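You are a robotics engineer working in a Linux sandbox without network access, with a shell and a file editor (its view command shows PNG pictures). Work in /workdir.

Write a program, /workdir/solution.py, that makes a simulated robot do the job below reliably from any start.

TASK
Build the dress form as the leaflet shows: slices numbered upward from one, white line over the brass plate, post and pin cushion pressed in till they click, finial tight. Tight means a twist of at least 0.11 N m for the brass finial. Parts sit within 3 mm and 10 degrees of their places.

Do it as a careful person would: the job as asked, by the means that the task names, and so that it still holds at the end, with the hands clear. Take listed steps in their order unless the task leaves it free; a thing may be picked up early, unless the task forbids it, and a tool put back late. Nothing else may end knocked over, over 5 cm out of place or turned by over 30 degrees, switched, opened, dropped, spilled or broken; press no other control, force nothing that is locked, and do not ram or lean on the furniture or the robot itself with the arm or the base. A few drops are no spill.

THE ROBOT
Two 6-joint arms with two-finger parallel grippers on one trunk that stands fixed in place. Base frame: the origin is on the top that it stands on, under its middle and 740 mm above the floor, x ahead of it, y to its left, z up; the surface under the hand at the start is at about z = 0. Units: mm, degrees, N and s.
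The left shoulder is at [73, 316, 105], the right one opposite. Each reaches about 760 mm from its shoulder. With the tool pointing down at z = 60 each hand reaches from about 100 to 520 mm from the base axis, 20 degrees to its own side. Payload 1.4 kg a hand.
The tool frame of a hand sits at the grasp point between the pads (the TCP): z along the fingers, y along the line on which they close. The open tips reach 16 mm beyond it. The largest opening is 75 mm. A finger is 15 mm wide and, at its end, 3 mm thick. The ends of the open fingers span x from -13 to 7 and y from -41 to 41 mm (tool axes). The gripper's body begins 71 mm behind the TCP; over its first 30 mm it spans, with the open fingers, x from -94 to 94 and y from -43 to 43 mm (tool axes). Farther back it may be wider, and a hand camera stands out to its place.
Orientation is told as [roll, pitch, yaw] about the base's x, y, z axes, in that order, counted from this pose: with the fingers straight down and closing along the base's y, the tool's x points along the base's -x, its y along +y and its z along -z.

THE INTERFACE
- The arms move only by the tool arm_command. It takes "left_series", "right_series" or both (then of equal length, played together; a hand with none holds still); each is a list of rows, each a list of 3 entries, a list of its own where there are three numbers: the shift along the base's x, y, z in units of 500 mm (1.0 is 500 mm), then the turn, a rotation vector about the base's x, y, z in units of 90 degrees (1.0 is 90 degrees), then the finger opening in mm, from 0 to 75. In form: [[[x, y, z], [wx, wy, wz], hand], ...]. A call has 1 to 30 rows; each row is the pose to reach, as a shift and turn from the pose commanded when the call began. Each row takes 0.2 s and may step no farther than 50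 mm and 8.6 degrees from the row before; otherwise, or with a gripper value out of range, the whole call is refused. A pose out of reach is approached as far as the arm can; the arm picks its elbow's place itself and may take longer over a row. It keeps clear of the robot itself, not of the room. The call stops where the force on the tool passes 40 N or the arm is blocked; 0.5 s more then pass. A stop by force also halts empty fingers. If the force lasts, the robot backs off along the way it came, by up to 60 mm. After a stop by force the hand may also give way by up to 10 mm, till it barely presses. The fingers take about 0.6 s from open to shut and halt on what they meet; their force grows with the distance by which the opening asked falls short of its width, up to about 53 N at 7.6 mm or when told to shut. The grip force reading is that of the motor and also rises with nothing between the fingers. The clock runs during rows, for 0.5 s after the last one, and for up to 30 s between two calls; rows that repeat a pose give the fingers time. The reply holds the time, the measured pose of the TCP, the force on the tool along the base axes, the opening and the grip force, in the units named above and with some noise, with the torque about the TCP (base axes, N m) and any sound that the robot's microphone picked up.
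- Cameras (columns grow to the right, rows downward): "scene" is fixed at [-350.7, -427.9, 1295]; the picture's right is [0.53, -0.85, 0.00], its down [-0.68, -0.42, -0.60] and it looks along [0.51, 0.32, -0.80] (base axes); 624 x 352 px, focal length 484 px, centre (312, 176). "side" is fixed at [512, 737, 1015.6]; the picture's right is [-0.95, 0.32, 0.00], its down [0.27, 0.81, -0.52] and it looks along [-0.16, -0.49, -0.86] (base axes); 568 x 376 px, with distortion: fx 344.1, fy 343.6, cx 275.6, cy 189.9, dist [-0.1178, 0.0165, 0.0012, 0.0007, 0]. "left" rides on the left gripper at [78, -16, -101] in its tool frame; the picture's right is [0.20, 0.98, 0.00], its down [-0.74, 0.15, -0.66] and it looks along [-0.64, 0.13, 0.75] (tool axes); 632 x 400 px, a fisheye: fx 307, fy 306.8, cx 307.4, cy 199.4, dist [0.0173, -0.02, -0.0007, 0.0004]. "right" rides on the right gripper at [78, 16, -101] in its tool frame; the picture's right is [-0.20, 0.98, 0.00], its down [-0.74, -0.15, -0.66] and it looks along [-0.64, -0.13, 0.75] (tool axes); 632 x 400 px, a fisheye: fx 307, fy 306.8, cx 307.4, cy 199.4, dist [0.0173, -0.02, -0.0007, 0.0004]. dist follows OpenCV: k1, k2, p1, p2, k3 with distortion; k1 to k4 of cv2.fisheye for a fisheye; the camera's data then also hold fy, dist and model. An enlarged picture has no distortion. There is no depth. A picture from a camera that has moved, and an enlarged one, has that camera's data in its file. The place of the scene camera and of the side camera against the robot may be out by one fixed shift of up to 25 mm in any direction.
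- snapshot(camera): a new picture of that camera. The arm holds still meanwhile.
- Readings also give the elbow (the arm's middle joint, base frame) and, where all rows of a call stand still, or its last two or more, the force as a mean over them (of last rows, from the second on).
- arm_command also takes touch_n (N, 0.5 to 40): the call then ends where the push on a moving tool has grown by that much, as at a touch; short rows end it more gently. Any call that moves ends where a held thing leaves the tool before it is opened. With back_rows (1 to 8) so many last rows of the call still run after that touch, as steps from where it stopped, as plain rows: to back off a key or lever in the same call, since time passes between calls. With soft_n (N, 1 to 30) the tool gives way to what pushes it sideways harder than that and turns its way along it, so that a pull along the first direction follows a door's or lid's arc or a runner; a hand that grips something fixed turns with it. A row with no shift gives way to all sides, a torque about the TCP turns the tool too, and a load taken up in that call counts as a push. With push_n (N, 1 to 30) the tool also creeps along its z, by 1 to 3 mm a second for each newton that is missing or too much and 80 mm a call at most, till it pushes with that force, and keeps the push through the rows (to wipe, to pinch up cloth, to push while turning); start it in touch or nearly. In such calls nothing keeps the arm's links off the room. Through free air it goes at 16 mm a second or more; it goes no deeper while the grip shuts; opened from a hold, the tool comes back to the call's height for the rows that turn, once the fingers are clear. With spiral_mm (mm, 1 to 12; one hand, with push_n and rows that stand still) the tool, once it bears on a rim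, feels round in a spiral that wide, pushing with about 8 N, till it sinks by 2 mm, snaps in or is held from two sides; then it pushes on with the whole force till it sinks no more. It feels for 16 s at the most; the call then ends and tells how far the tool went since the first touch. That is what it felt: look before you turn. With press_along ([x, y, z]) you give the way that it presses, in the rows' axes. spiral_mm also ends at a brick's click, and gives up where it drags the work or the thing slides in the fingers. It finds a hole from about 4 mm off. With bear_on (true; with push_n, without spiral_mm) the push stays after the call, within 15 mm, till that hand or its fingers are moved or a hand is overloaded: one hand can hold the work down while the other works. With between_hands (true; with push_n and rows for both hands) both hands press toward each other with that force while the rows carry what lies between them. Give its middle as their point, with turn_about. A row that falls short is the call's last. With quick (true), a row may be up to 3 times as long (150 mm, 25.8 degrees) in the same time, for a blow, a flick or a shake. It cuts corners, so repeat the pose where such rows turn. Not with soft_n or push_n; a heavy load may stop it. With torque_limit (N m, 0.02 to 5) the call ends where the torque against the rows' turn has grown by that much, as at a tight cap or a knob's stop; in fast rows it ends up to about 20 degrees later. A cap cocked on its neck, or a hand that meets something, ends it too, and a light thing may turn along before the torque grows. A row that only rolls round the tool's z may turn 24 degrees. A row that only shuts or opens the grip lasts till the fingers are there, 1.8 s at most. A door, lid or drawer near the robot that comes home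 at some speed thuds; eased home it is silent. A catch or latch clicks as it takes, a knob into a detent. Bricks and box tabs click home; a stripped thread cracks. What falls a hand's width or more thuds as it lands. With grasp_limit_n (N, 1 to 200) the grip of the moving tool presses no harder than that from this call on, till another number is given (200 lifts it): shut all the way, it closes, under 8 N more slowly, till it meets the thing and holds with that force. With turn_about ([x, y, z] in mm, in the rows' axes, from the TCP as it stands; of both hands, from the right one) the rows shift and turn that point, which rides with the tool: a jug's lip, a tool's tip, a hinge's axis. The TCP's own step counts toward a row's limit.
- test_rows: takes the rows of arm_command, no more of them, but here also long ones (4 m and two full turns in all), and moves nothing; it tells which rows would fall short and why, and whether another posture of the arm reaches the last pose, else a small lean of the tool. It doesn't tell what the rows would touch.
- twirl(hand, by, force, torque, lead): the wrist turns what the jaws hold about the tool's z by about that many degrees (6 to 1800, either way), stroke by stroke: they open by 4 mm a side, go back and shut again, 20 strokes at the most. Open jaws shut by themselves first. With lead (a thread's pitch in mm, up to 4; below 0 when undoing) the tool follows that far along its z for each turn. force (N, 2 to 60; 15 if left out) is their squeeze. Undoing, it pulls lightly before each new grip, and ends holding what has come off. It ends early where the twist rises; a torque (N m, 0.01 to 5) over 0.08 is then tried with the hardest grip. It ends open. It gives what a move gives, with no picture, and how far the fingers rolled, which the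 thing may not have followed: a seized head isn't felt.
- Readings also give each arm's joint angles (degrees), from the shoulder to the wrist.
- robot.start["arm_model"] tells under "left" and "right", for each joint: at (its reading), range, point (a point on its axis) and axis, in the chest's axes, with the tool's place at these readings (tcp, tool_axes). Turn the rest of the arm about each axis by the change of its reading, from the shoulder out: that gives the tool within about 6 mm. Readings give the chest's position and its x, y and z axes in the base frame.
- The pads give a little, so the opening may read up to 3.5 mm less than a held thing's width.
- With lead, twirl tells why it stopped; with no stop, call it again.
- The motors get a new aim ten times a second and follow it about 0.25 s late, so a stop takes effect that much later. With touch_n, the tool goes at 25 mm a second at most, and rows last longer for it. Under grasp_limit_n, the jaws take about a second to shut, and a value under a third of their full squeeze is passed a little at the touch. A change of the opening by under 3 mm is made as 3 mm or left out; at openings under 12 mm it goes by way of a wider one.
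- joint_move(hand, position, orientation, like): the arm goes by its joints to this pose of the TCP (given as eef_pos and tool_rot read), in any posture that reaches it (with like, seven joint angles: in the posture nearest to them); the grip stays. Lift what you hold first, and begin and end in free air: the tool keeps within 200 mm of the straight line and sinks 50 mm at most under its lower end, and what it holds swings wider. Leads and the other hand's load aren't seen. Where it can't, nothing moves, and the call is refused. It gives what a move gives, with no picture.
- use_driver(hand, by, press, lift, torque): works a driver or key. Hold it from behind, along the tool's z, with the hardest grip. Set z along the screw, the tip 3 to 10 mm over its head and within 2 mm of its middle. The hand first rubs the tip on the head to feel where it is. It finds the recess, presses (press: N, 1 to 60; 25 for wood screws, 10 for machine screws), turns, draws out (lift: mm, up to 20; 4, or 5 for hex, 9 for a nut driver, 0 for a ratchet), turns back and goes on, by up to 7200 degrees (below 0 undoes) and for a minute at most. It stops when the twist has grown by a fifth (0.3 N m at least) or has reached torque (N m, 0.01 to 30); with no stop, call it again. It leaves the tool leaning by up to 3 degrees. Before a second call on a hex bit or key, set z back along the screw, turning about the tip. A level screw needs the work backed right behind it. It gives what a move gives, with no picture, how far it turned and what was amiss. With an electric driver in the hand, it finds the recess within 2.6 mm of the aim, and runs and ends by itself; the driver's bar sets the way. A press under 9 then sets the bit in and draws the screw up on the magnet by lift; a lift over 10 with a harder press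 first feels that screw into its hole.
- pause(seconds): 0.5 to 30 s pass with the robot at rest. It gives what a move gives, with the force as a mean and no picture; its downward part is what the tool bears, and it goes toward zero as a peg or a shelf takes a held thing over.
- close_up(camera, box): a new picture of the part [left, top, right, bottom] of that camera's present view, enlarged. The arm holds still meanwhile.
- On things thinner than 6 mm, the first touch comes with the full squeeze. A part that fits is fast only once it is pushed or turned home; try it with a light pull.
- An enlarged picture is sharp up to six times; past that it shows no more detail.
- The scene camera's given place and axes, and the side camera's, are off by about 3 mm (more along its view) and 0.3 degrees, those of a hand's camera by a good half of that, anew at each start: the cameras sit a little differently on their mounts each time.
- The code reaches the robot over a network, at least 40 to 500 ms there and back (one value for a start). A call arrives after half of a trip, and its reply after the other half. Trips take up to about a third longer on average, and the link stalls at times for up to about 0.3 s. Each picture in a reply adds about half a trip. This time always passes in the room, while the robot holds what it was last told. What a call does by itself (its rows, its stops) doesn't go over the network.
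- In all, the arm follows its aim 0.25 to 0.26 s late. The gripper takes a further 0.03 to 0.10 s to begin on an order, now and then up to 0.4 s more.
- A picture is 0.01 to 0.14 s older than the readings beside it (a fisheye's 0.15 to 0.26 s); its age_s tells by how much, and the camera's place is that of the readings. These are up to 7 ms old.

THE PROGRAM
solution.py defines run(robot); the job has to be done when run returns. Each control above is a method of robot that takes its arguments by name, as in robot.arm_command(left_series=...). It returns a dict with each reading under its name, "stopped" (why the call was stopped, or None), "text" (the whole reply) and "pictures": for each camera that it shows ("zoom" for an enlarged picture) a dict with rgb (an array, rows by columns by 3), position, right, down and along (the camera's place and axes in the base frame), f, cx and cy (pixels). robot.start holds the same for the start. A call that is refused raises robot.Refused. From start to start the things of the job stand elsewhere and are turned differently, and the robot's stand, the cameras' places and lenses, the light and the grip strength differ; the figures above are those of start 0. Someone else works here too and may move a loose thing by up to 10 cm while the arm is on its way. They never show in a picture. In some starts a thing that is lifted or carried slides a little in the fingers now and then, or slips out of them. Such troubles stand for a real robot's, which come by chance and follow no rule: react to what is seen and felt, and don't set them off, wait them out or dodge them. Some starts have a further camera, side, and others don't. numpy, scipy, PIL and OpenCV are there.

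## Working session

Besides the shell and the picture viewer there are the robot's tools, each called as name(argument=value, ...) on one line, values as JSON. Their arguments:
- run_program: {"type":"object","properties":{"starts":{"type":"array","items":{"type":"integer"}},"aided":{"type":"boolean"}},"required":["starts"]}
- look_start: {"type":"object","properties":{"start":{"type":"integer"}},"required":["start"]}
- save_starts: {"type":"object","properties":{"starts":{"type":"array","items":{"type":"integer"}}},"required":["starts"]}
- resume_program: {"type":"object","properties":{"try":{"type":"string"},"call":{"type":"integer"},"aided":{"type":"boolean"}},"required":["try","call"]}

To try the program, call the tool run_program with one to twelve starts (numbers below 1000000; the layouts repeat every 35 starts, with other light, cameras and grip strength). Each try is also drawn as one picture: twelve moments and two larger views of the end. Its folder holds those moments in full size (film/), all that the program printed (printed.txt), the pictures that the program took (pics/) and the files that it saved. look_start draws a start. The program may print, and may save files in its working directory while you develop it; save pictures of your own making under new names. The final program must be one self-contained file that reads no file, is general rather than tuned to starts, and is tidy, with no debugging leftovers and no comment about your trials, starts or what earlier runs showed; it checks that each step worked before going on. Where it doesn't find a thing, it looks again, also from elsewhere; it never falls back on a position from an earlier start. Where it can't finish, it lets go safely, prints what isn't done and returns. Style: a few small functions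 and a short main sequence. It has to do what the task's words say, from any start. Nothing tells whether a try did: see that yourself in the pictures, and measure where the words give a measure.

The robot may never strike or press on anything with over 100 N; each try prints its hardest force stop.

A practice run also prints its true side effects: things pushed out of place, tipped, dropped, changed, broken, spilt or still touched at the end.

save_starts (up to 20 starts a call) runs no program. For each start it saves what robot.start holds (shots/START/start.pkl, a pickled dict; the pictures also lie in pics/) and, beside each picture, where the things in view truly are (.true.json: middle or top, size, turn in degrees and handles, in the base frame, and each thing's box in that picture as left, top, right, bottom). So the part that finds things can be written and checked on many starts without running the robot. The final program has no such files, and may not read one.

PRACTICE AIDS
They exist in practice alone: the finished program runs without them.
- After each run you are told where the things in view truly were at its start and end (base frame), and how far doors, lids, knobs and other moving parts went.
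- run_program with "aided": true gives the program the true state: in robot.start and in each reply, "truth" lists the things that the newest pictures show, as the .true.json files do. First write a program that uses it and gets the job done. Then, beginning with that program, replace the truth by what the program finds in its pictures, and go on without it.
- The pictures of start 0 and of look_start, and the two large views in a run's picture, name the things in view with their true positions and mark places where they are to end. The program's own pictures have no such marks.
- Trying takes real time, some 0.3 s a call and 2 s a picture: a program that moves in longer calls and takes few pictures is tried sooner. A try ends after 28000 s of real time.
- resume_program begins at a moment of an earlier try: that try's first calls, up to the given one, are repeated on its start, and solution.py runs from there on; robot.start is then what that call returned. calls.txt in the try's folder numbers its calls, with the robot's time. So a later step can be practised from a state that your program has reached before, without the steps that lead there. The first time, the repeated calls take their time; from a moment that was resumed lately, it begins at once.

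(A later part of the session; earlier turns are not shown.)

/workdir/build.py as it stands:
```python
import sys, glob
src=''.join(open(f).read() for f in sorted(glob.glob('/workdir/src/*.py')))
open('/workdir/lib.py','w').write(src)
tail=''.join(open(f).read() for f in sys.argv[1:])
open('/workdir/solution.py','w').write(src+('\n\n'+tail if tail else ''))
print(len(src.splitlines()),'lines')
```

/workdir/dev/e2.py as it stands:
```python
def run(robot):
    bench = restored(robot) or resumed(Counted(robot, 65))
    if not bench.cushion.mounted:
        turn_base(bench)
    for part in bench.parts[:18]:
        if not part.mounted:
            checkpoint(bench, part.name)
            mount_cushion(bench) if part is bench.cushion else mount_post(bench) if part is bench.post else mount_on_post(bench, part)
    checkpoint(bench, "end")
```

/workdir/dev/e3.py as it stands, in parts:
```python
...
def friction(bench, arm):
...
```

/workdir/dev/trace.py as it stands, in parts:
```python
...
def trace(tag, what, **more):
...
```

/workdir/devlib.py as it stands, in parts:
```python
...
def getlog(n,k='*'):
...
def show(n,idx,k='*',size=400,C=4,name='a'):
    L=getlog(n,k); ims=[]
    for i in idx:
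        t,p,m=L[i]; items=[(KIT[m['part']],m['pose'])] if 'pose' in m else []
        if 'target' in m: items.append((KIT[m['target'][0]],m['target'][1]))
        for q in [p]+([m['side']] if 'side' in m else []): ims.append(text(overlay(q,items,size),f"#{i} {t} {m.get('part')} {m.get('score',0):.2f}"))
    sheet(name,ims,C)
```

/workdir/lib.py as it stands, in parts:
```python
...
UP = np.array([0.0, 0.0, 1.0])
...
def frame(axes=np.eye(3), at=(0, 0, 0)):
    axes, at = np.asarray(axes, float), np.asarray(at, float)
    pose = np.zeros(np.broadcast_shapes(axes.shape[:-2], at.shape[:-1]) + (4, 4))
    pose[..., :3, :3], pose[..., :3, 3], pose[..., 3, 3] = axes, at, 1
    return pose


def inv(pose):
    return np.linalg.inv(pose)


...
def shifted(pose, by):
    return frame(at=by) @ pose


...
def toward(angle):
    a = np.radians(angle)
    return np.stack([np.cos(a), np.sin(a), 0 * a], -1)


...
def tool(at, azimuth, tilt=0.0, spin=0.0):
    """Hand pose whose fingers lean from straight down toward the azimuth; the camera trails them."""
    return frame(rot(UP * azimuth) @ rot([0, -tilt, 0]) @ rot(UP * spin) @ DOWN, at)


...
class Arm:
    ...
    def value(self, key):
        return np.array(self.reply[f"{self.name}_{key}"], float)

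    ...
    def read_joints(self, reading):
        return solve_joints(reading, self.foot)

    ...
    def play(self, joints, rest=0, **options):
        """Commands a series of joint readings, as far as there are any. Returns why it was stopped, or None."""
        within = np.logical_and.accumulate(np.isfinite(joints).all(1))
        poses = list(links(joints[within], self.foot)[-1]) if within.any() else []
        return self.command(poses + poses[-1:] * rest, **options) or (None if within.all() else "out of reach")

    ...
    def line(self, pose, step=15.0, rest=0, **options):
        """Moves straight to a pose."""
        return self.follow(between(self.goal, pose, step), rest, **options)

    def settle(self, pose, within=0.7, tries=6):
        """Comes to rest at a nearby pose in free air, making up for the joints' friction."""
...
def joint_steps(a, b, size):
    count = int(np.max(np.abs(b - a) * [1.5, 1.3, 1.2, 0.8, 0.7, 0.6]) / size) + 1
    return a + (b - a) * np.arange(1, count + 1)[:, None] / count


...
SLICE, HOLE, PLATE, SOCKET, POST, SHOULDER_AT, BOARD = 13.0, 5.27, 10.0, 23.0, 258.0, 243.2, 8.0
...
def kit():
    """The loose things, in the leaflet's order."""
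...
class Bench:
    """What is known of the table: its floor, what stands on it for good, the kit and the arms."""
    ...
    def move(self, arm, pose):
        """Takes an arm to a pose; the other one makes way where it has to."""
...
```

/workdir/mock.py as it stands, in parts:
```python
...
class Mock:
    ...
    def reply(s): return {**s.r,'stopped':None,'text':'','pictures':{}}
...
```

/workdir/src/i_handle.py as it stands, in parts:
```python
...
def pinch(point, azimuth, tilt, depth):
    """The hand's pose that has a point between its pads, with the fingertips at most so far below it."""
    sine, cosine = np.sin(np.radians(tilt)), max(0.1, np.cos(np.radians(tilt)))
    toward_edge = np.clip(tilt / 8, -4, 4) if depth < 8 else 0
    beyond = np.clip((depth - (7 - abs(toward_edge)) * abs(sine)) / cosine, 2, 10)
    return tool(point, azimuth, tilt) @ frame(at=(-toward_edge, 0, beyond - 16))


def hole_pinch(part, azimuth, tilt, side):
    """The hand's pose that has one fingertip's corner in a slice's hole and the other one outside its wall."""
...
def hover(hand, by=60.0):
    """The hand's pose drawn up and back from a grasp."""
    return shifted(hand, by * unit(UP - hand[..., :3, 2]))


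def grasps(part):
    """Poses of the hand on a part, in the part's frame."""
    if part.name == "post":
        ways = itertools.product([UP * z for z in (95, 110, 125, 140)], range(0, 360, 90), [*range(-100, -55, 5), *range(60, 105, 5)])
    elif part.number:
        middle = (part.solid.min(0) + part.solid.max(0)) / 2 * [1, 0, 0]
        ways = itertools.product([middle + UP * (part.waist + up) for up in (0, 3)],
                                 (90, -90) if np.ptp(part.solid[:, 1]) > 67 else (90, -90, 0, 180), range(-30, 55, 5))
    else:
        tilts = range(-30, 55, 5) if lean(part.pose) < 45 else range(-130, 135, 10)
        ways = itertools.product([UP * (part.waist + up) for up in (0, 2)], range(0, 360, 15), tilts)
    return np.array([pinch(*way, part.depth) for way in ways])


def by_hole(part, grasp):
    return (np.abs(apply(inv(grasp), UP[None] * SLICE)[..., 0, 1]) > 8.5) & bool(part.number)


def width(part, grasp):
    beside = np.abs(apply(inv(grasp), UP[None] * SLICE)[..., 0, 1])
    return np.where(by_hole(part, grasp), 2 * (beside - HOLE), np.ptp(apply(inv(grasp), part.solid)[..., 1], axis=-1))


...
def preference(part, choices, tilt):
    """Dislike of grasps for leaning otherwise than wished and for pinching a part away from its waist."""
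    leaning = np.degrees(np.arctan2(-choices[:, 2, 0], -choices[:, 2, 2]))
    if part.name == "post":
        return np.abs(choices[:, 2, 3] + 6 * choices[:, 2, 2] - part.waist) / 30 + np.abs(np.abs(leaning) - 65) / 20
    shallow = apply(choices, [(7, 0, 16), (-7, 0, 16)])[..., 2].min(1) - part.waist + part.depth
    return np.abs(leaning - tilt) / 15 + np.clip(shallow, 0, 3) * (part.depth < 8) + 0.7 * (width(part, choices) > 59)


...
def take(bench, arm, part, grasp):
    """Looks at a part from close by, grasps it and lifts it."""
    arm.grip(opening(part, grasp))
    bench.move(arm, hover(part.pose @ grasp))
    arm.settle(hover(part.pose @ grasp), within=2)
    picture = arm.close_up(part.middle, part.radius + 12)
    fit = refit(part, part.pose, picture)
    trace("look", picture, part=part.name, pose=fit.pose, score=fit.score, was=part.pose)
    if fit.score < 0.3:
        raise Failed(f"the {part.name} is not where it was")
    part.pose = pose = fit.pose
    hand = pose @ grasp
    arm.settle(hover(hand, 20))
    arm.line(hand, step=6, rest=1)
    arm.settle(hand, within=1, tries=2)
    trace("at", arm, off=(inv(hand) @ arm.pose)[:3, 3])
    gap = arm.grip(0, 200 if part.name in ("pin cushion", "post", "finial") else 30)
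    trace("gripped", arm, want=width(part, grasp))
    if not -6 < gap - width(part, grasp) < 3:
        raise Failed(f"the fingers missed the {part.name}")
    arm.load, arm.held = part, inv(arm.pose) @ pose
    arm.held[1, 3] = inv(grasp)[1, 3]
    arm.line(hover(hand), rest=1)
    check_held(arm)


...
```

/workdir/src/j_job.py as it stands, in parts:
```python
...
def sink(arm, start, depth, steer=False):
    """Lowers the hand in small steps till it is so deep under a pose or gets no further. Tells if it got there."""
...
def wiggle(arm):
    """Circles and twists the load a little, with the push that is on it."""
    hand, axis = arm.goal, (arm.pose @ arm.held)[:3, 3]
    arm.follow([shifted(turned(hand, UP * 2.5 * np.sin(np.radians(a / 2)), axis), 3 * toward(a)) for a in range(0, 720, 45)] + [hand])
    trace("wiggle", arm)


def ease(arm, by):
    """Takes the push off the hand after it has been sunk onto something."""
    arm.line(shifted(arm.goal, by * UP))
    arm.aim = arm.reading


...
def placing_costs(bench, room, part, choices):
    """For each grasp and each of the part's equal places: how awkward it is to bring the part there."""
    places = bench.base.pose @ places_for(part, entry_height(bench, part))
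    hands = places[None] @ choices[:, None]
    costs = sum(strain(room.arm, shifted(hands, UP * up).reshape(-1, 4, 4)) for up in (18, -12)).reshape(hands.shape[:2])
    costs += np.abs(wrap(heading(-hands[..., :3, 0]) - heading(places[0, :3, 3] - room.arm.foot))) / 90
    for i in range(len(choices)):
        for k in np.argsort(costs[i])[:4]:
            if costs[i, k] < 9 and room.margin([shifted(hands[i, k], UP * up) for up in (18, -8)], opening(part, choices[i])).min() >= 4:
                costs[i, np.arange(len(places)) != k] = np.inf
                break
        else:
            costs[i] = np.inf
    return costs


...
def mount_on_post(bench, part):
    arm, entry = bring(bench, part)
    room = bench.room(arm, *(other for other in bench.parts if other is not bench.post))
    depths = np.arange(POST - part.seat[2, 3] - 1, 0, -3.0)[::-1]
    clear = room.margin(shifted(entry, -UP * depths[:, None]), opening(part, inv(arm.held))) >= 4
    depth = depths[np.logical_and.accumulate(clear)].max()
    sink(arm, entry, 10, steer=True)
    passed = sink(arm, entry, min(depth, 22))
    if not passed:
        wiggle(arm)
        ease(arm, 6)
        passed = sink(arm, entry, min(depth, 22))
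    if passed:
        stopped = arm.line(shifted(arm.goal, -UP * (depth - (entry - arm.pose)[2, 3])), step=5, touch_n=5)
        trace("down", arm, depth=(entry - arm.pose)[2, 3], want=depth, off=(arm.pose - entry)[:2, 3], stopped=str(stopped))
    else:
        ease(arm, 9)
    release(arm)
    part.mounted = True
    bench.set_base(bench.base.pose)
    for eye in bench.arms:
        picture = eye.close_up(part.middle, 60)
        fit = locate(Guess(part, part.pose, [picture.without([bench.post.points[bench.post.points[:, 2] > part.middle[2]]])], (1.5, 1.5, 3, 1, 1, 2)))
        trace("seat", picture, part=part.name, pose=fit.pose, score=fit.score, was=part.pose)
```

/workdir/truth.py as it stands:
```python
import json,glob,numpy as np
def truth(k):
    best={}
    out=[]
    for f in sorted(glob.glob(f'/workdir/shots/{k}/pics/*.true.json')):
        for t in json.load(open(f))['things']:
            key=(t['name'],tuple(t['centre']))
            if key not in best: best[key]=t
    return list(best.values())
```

View /workdir/v/a.png

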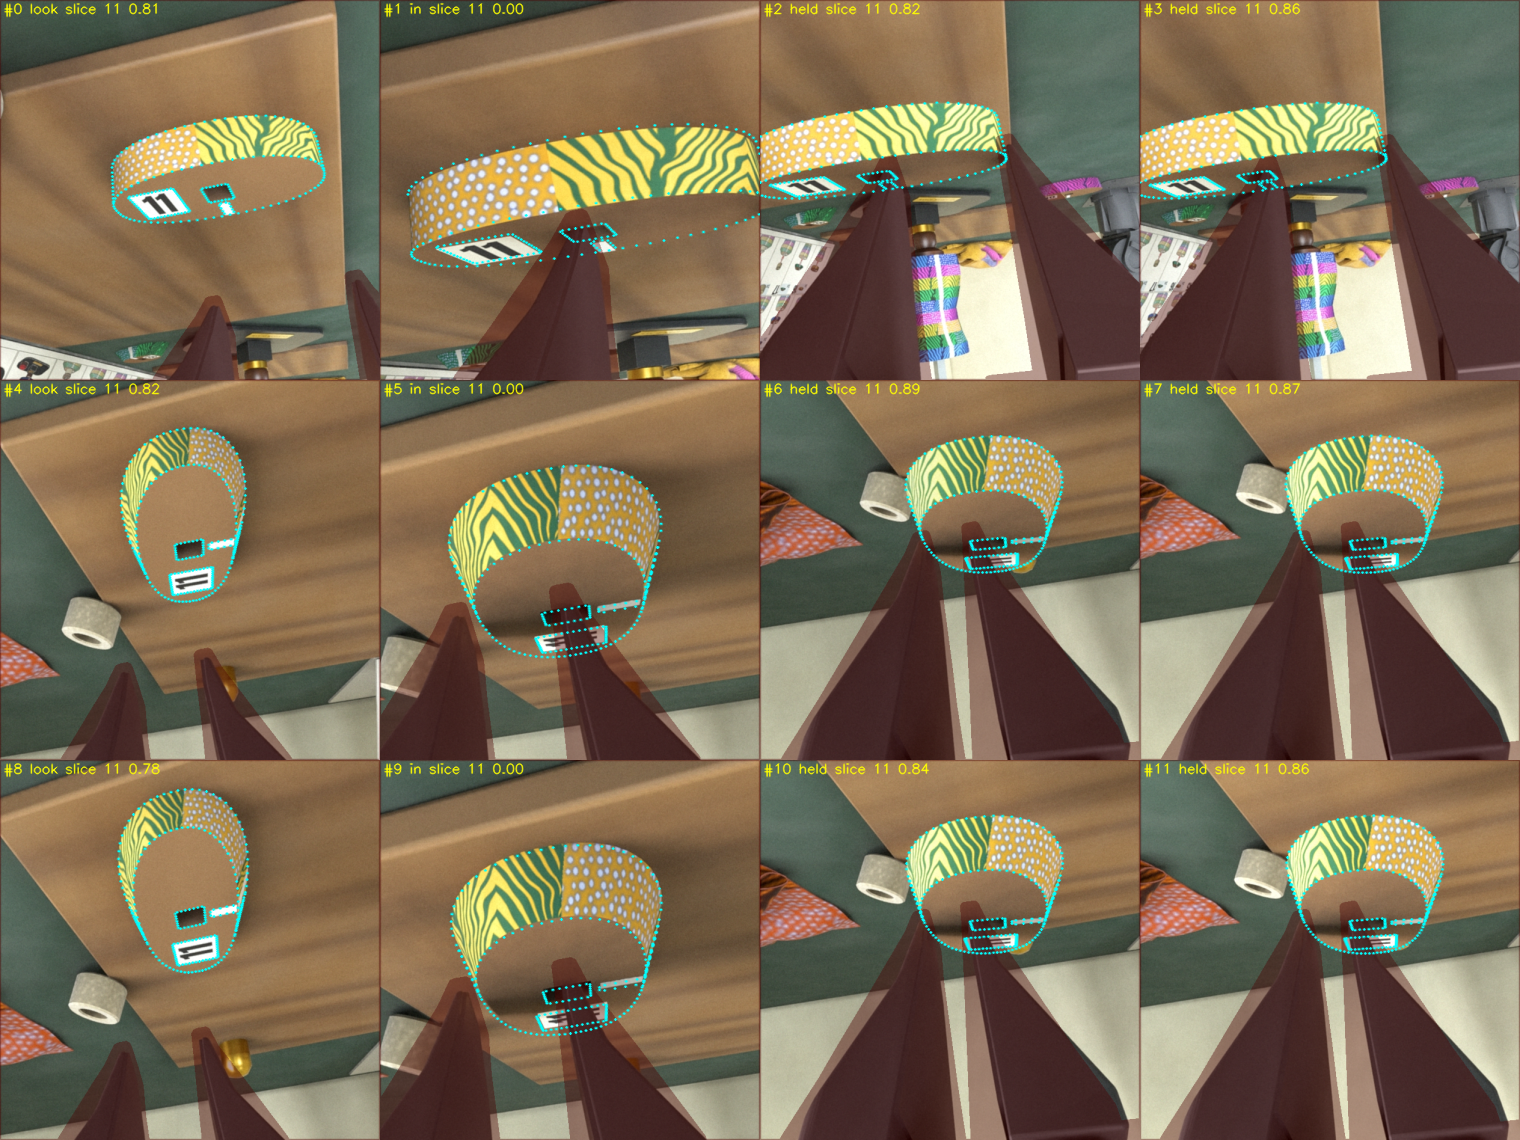

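```bash
cd /workdir && python3 - <<'EOF'
p='src/i_handle.py'; s=open(p).read()
s=s.replace('''def grasps(part):
    """Poses of the hand on a part, in the part's frame."""
''','''def taper(part, outward):
    """By what angle a slice's wall leans inward on the side that faces a direction."""
    bottom, top = (np.max(outward @ outline.T, -1) for outline in np.split(part.solid, 2))
    return np.degrees(np.arctan2(bottom - top, SLICE))


def wedge(part, grasp):
    """The angle by which a pinch on a slice has to rely on friction."""
    closing = grasp[..., :3, 1]
    outward = closing * np.sign(-inv(grasp)[..., 1, 3:])
    return np.where(by_hole(part, grasp), taper(part, outward), taper(part, closing) + taper(part, -closing)) / 2


def grasps(part):
    """Poses of the hand on a part, in the part's frame."""
''')
s=s.replace('''        ways = itertools.product([middle + UP * (part.waist + up) for up in (0, 3)],
                                 (90, -90) if np.ptp(part.solid[:, 1]) > 67 else (90, -90, 0, 180), range(-30, 55, 5))
''','''        ways = itertools.product([middle + UP * (part.waist + up) for up in (0, 3)], range(0, 360, 90), range(-30, 55, 5))
        inner = itertools.product(range(0, 360, 90), range(25, 55, 5), (1, -1))
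        found = np.array([pinch(*way, part.depth) for way in ways] + [hole_pinch(part, *way) for way in inner])
        return found[(width(part, found) < 67) & (wedge(part, found) < np.where(by_hole(part, found), 10, 14))]
''')
s=s.replace('''    return np.abs(leaning - tilt) / 15 + np.clip(shallow, 0, 3) * (part.depth < 8) + 0.7 * (width(part, choices) > 59)
''','''    cost = np.abs(leaning - tilt) / 15 + np.clip(shallow, 0, 3) * (part.depth < 8) + 0.7 * (width(part, choices) > 59)
    if part.number:
        cost = np.where(by_hole(part, choices), 3 + np.abs(leaning - 42) / 10, cost) + np.maximum(wedge(part, choices), 0) ** 2 / 20
    return cost
''')
s=s.replace('''    arm.settle(hover(hand, 20))
    arm.line(hand, step=6, rest=1)
    arm.settle(hand, within=1, tries=2)
''','''    if by_hole(part, grasp):
        arm.settle(hover(hand, 12))
        arm.line(shifted(hand, -2.5 * UP), step=4, rest=1)
    else:
        arm.settle(hover(hand, 20))
        arm.line(hand, step=6, rest=1)
        arm.settle(hand, within=1, tries=2)
''')
s=s.replace('''200 if part.name in ("pin cushion", "post", "finial") else 30)''','''200 if part.name in ("pin cushion", "post", "finial") else 20 if by_hole(part, grasp) else 30)''')
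open(p,'w').write(s)
p='src/j_job.py'; s=open(p).read()
s=s.replace('''for up in (18, -8)], opening''','''for up in (18, 4 if by_hole(part, choices[i]) else -8)], opening''')
s=s.replace('''    depth = depths[np.logical_and.accumulate(clear)].max()
    sink(arm, entry, 10, steer=True)
    passed = sink(arm, entry, min(depth, 22))
    if not passed:
        wiggle(arm)
        ease(arm, 6)
        passed = sink(arm, entry, min(depth, 22))
    if passed:
        stopped = arm.line(shifted(arm.goal, -UP * (depth - (entry - arm.pose)[2, 3])), step=5, touch_n=5)
        trace("down", arm, depth=(entry - arm.pose)[2, 3], want=depth, off=(arm.pose - entry)[:2, 3], stopped=str(stopped))
    else:
        ease(arm, 9)
''','''    if by_hole(part, inv(arm.held)):
        sink(arm, entry, 7.5, steer=True)
    else:
        depth = depths[np.logical_and.accumulate(clear)].max()
        sink(arm, entry, min(depth, 10), steer=True)
        passed = sink(arm, entry, min(depth, 22))
        if not passed:
            wiggle(arm)
            ease(arm, 6)
            passed = sink(arm, entry, min(depth, 22))
        if passed:
            stopped = arm.line(shifted(arm.goal, -UP * (depth - (entry - arm.pose)[2, 3])), step=5, touch_n=5)
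            trace("down", arm, depth=(entry - arm.pose)[2, 3], want=depth, off=(arm.pose - entry)[:2, 3], stopped=str(stopped))
        else:
            ease(arm, 9)
''')
open(p,'w').write(s)
EOF
python3 build.py dev/trace.py dev/w0.py dev/e2.py; export OMP_NUM_THREADS=1 OPENBLAS_NUM_THREADS=1; python3 -c "
from devlib import *
for p in kit()[4:16]:
    g=grasps(p); h=by_hole(p,g); w=wedge(p,g); print(p.name,len(g),sorted(set(zip(h.tolist(),np.round(width(p,g)).tolist(),np.round(w).tolist()))))
"; time python3 mock.py; grep "fetch\|restage" /tmp/mock/trace.txt | cut -d' ' -f1,2,10- | tail -14
```

```text
1601 lines
slice 1 116 [(False, 54.0, -9.0), (True, 19.0, -4.0), (True, 23.0, -4.0), (True, 36.0, -4.0)]
slice 2 116 [(False, 54.0, 0.0), (True, 20.0, 0.0), (True, 24.0, 0.0), (True, 37.0, 0.0)]
slice 3 116 [(False, 54.0, 7.0), (True, 19.0, 1.0), (True, 22.0, 5.0), (True, 35.0, 5.0)]
slice 4 116 [(False, 51.0, 13.0), (True, 18.0, 3.0), (True, 18.0, 10.0), (True, 19.0, 10.0), (True, 31.0, 10.0), (True, 32.0, 10.0)]
slice 5 92 [(False, 45.0, 11.0), (True, 15.0, 6.0), (True, 16.0, 4.0), (True, 17.0, 4.0)]
slice 6 184 [(False, 41.0, -2.0), (False, 61.0, -2.0), (True, 14.0, 0.0), (True, 16.0, -2.0), (True, 25.0, -1.0)]
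slice 7 184 [(False, 46.0, -11.0), (False, 66.0, -11.0), (True, 15.0, -4.0), (True, 19.0, -6.0), (True, 27.0, -5.0)]
slice 8 116 [(False, 54.0, -16.0), (True, 16.0, -2.0), (True, 24.0, -14.0), (True, 25.0, -14.0), (True, 30.0, -6.0)]
slice 9 116 [(False, 55.0, 2.0), (True, 17.0, -2.0), (True, 25.0, 4.0), (True, 26.0, 4.0), (True, 32.0, -4.0)]
slice 10 36 [(True, 18.0, 0.0), (True, 35.0, -6.0)]
slice 11 36 [(True, 15.0, 9.0), (True, 36.0, -2.0)]
slice 12 92 [(False, 36.0, 10.0), (False, 37.0, 10.0), (True, 11.0, 4.0), (True, 12.0, 5.0)]
calls 476
restage left -1.   0. ] gap 52.999999999999986 part=slice 7 to=[168.  12.   0.] cost=2.7
fetch left 0.1 -1.   0. ] gap 75.0 part=slice 7 cost=[0.5 0.1] tilt=40.0
restage left   0. ] gap 57.999999999999986 part=slice 8 to=[360. 460.   8.] cost=3.2
fetch left 0.1 -1.   0. ] gap 65.99999999950577 part=slice 8 cost=[0.5 0.1] tilt=40.0
fetch left   0. ] gap 65.9999999984997 part=slice 9 cost=[0.7 0.4] tilt=40.0
restage left   0. ] gap 66.99990107482759 part=slice 10 to=[360. 460.   8.] cost=6.4
fetch left 0.1 -1.   0. ] gap 41.532309378742816 part=slice 10 cost=[3.8 3.4] tilt=45.0
restage left   0. ] gap 24.729885767365477 part=slice 11 to=[ 264. -100.    8.] cost=6.3
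fetch left 0.1 -1.   0. ] gap 43.33066632831087 part=slice 11 cost=[7.4 7. ] tilt=45.0
restage left   0. ] gap 22.35139005519452 part=slice 12 to=[376. 428.   8.] cost=10.6
fetch left 0.1 -1.   0. ] gap 48.49999999930533 part=slice 12 cost=[4.7 4.3] tilt=45.0
restage right F[-0.1 -0.2 -0.3] gap 75.0 part=neck to=[184. -20.   0.] cost=2.3
fetch left   0. ] gap 18.04076257276939 part=neck cost=[0.5 0.1] tilt=40.0
fetch left   0. ] gap 40.00000116175461 part=neck ring cost=[0.5 0.1] tilt=40.0
real	1m44.591s
user	1m43.176s
sys	0m1.384s
```

resume_program(try="016_start0", call=966)

```text
start 0: the program crashed; ended at 1371 s after 92 calls; force stops 0; side effects: form slice11 is still touched; picture: runs/021_start0/film.png
truly, at the start (base frame, mm): brass collar middle [584.0, 397.0, 5.0], turned -152.0 degrees; turned stem middle [600.0, -292.0, 15.0], turned 14.0 degrees; blue body slice middle [243.0, -68.0, 15.0], turned 54.0 degrees; pink body slice middle [332.0, 273.0, 15.0], turned -9.0 degrees; yellow body slice middle [367.0, -18.0, 15.0], turned 0.0 degrees; green body slice middle [367.0, 396.0, 15.0], turned 0.0 degrees; blue body slice middle [433.0, 593.0, 7.0], turned -63.0 degrees; pink body slice middle [508.0, -137.0, 15.0], turned 161.0 degrees; yellow body slice middle [136.0, 63.0, 7.0], turned 14.0 degrees; green body slice middle [367.0, 495.0, 15.0], turned 180.0 degrees; blue body slice middle [367.0, -120.0, 15.0], turned 0.0 degrees; pink body slice middle [142.0, 191.0, 7.0], turned -175.0 degrees; yellow body slice middle [262.0, -210.0, 15.0], turned 180.0 degrees; green body slice middle [463.0, 122.0, 7.0], turned 22.0 degrees; linen neck middle [324.0, -270.0, 14.0], turned 30.0 degrees; neck ring middle [457.0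, 344.0, 12.0], turned -170.0 degrees
truly, at the end (base frame, mm): blue body slice middle [329.0, 147.0, 77.0], turned -41.0 degrees; pink body slice middle [329.0, 147.0, 90.0], turned -41.0 degrees; yellow body slice middle [329.0, 147.0, 103.0], turned -41.0 degrees; green body slice middle [329.0, 146.0, 116.0], turned -42.0 degrees; blue body slice middle [328.0, 145.0, 129.0], turned -41.0 degrees; pink body slice middle [327.0, 144.0, 142.0], turned -41.0 degrees; yellow body slice middle [327.0, 144.0, 155.0], turned -41.0 degrees; green body slice middle [325.0, 141.0, 168.0], turned -41.0 degrees; blue body slice middle [325.0, 142.0, 181.0], turned -42.0 degrees; pink body slice middle [326.0, 143.0, 194.0], turned -44.0 degrees; yellow body slice middle [265.0, -75.0, 15.0], turned -95.0 degrees; green body slice middle [463.0, 122.0, 7.0], turned 22.0 degrees; linen neck middle [324.0, -270.0, 14.0], turned 30.0 degrees; neck ring middle [457.0, 344.0, 12.0], turned -170.0 degrees; square post middle [328.0, 145.0, 137.0], turned -41.0 degrees; brass finial middle [467.0, -205.0, 23.0], turned -90.0 degrees
Traceback (most recent call last):
  File "solution.py", line 1731, in run
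    mount_cushion(bench) if part is bench.cushion else mount_post(bench) if part is bench.post else mount_on_post(bench, part)
                                                                                                    ~~~~~~~~~~~~~^^^^^^^^^^^^^
  File "solution.py", line 1576, in mount_on_post
    arm, entry = bring(bench, part)
                 ~~~~~^^^^^^^^^^^^^
  File "solution.py", line 1517, in bring
    arm, entry = fetch(bench, part), entry_height(bench, part)
                 ~~~~~^^^^^^^^^^^^^
  File "solution.py", line 1509, in fetch
    take(bench, arm, part, choices[total.argmin()])
    ~~~~^^^^^^^^^^^^^^^^^^^^^^^^^^^^^^^^^^^^^^^^^^^
  File "solution.py", line 1236, in take
    raise Failed(f"the fingers missed the {part.name}")
<run_path>.Failed: the fingers missed the slice 11
```

```bash
cd /workdir && cat runs/021_start0/trace.txt | cut -c1-250 && python3 -c "
from devlib import *
n=len(getlog(21)); show(21,range(max(0,n-10),n),size=380)"
```

```text
restored /workdir/runs/017_start0/ckpt_967.pkl slice 10
== checkpoint call 968 t=1239.3 cpu=0 before slice 10
restage left t=1238.2 [314.4 151.7 245.4] F[-0.4  0.2 -1. ] gap 67.0 part=slice 10 to=[360. 460.   8.] cost=6.4
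#0 look slice 10 score 0.90 at [148.2 181.9   1.2] lean 1 moved [-1.8 -2.1  1.2] [-0.5  1.2 -0.8]
at left t=1255.4 [171.5 188.7  24.8] F[ 0.4  0.5 -0.1] gap 41.1 off=[-0.2  0.6  0.7]
gripped left t=1257.1 [172.2 189.   25. ] F[ 0.5 -0.3  3.6] gap 34.6 want=34.5
#1 held slice 10 score 0.91 at [147.2 204.   56. ] lean 1 moved [-0.1 -0.6  0.2] [ 0.2 -0.2  0.2]
#2 held slice 10 score 0.91 at [355.8 436.5  66.9] lean 0 moved [ 0.1 -0.7  0.5] [ 0.1  0.1 -0.2]
put left t=1271.4 [336.5 457.7  32.4] F[ 0.4 -0.4  1.2] gap 34.6 off=[-0.8  0.1 -0.4]
#3 look slice 10 score 0.76 at [359.9 459.2   6.1] lean 1 moved [-0.1 -0.8 -1.9] [-0.   0.7 -0.1]
fetch left t=1274.7 [332.9 437.9  84.3] F[-0.6  1.2 -0.6] gap 42.6 part=slice 10 cost=[3.8 3.4] tilt=45.0
#4 look slice 10 score 0.80 at [360.1 460.8   5.9] lean 1 moved [ 0.2  1.7 -0.2] [-0.1 -0.1  0.1]
at left t=1291.7 [355.8 478.2  30.9] F[0.1 0.5 0.6] gap 24.6 off=[-0.4  2.5 -0.9]
gripped left t=1293.2 [356.1 477.8  30.3] F[-1.  -0.9  0.4] gap 16.6 want=17.7
#5 held slice 10 score 0.89 at [337.1 462.   58.6] lean 2 moved [ 0.7 -0.2 -0.5] [-0.2  0.1 -0.1]
#6 held slice 10 score 0.93 at [335.5 136.6 268.6] lean 0 moved [ 0.5 -0.2 -0.3] [-0.  -0.   0.1]
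#7 align slice 10 score 0.70 at [335.5 136.6 268.6] lean 0 moved [-0.   0.1  0. ] [ 0. -0.  0.] | post [335.9 135.8   5.9] 0.64
error left t=1307.0 [339.4 151.8 293.8] F[-0.6  0.7 -0.4] gap 16.6 error=[-0.3 -0.9 -0.3] turn=[-0.2 -0.1 -0.1]
sink left t=1308.4 [340.8 151.9 289.3] F[0.9 0.5 1.8] gap 16.6 depth=-0.1 lead=0.0 off=[1.  0.8] turn=[0.2 0.5 0.1]
sink left t=1309.2 [339.4 150.9 285.8] F[-1.2  0.3  0.4] gap 16.6 depth=3.4 lead=0.0 off=[-0.3 -0.1] turn=[ 0.3  0.6 -0. ]
sink left t=1310.0 [340.  151.4 282.3] F[ 1.1 -0.2  0.6] gap 16.6 depth=6.9 lead=0.0 off=[0.2 0.4] turn=[0.2 0.6 0. ]
#8 seat slice 10 score 0.57 at [335.4 135.3 184.8] lean 0 moved [-0.5 -0.5 -0.2] [-0.   0.  -0.6]
#9 seat slice 10 score 0.81 at [335.9 136.6 189.4] lean 1 moved [0.  0.8 4.5] [ 0.6  1.  -1.7]
== checkpoint call 1023 t=1314.5 cpu=8 before slice 11
restage left t=1313.1 [323.6 165.4 337.8] F[-0.5  0.2 -1. ] gap 24.6 part=slice 11 to=[264. -84.   8.] cost=6.3
#10 look slice 11 score 0.89 at [ 256.9 -220.9   11.6] lean 1 moved [-1.1 -3.9  3.6] [-0.8  0.8 -0.8]
at left t=1336.5 [ 281.4 -216.    38.2] F[ 1.  -0.6  0.3] gap 43.7 off=[-1.9  0.6 -1.5]
gripped left t=1338.2 [ 281.5 -216.2   35.4] F[-2.3  2.   0.3] gap 35.5 want=36.3
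#11 held slice 11 score 0.90 at [ 255.3 -198.4   61.2] lean 1 moved [ 0.1 -0.3  0.4] [ 0.1 -0.   0.1]
#12 held slice 11 score 0.92 at [245.5 -84.7  68.8] lean 0 moved [-0.7  0.1 -0.2] [-0.   0.1 -0.2]
put left t=1350.2 [263.1 -61.4  34. ] F[-1.   0.3  0.7] gap 35.5 off=[-2.2 -0.8 -0.7]
#13 look slice 11 score 0.87 at [263.7 -85.   10.2] lean 1 moved [-0.3 -1.   2.2] [-0.5  0.6 -0.1]
fetch left t=1353.5 [241.7 -57.   83. ] F[-0.7 -0.4 -0.7] gap 42.6 part=slice 11 cost=[7.5 7.1] tilt=45.0
#14 look slice 11 score 0.85 at [265.6 -85.    9.8] lean 1 moved [ 1.9 -0.  -0.4] [-0.1  0.1  0.1]
at left t=1369.5 [282.7 -81.1  38.2] F[-0.2 -0.1  0.6] gap 22.6 off=[-3.8  3.2 -2.8]
gripped left t=1371.4 [283.2 -82.2  37.9] F[-0.6  1.1  0.4] gap 0.2 want=15.4
```

View /workdir/v/a.png

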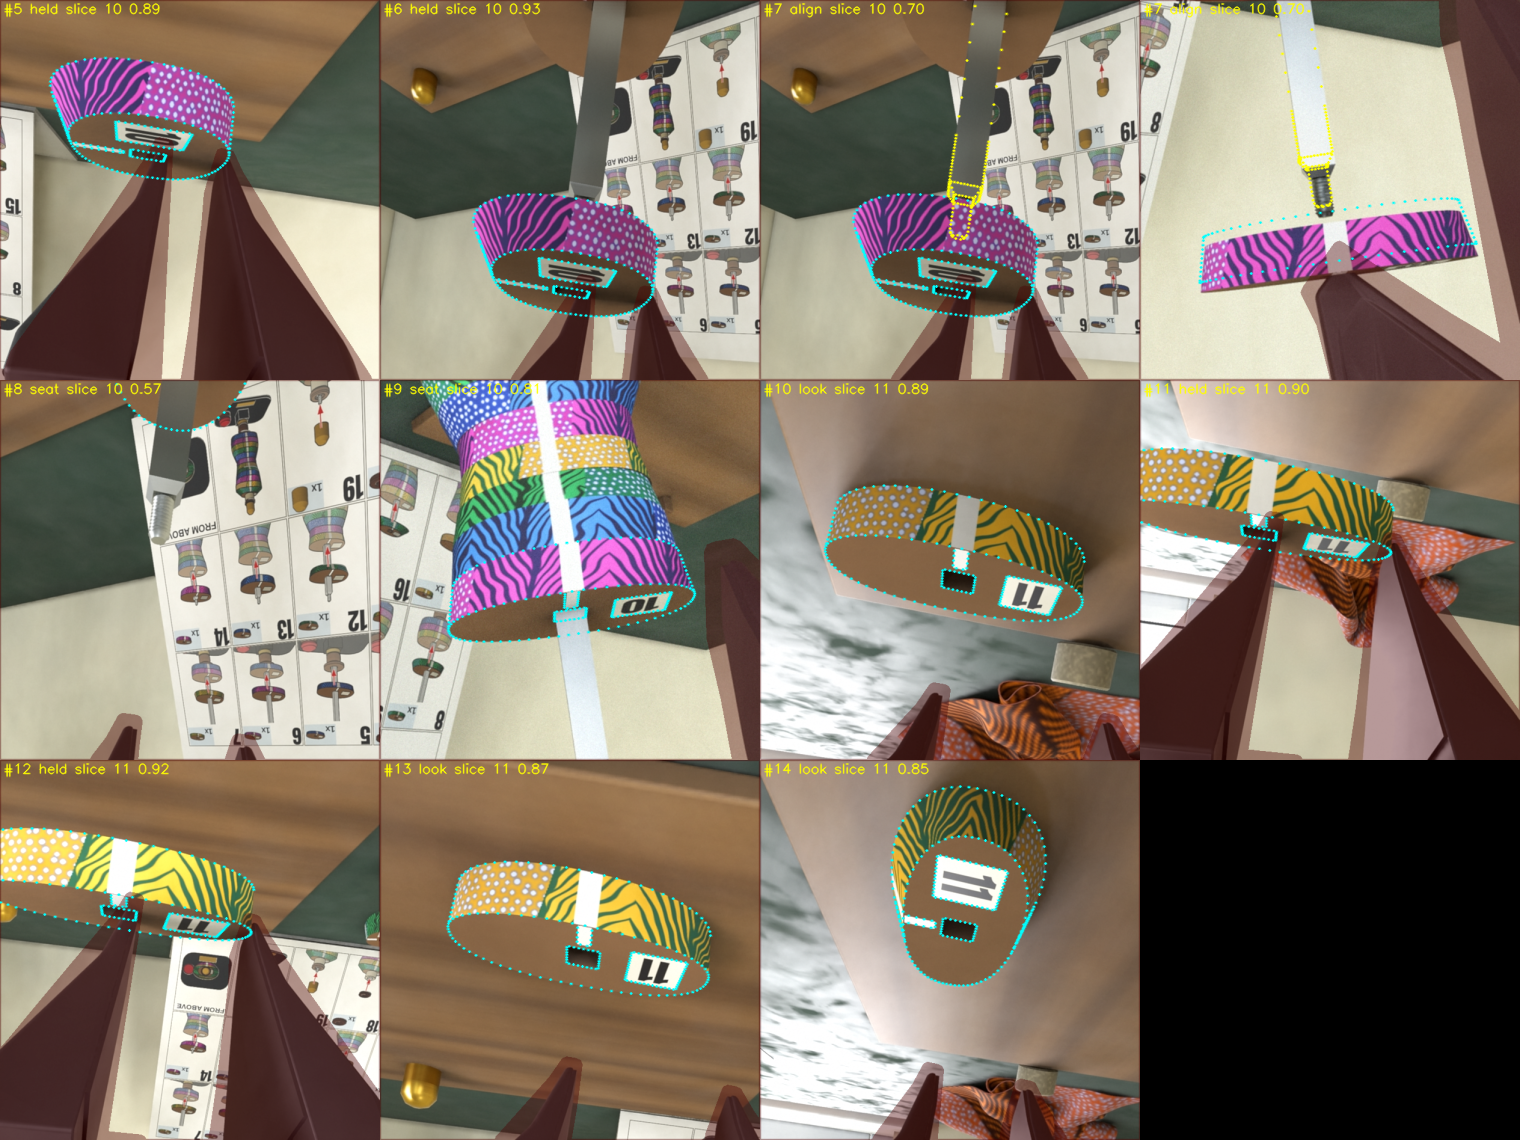

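```bash
cd /workdir && cat > dev/e5.py <<'EOF'
def run(robot):
    import pickle
    bench = Bench(robot)
    log = []
    for arm, (az, r, z, tilt) in zip(bench.arms, ((-10, 330, 150, 10), (10, 330, 290, 40))):
        bench.move(arm, tool(arm.foot + r * toward(az) + UP * z, az, tilt))
        q0 = arm.read_joints(arm.aim)
        unit_step = np.array([0.12, 0.12, 0.12, 0.3, 0.3, 0.3])
        for k in [0, 8, 9, 10, 9, 8, 7, 6, 5, 4, 3, 2, 1, 0, -1, -2, -10, -9, -8, -7, -6, -5, -4, -3, -2, -1, 0, 1, 1, 12, 0, 12, 12]:
            q = q0 + k * unit_step
            arm.play(joint_steps(arm.read_joints(arm.aim), q, 3.0))
            log.append((arm.name, k, q, arm.joints, arm.value("wrist_force"), arm.value("wrist_torque"), arm.reply["t"]))
    pickle.dump(log, open("fric.pkl", "wb"))
EOF
python3 build.py dev/e5.py
```

```text
1601 lines
```

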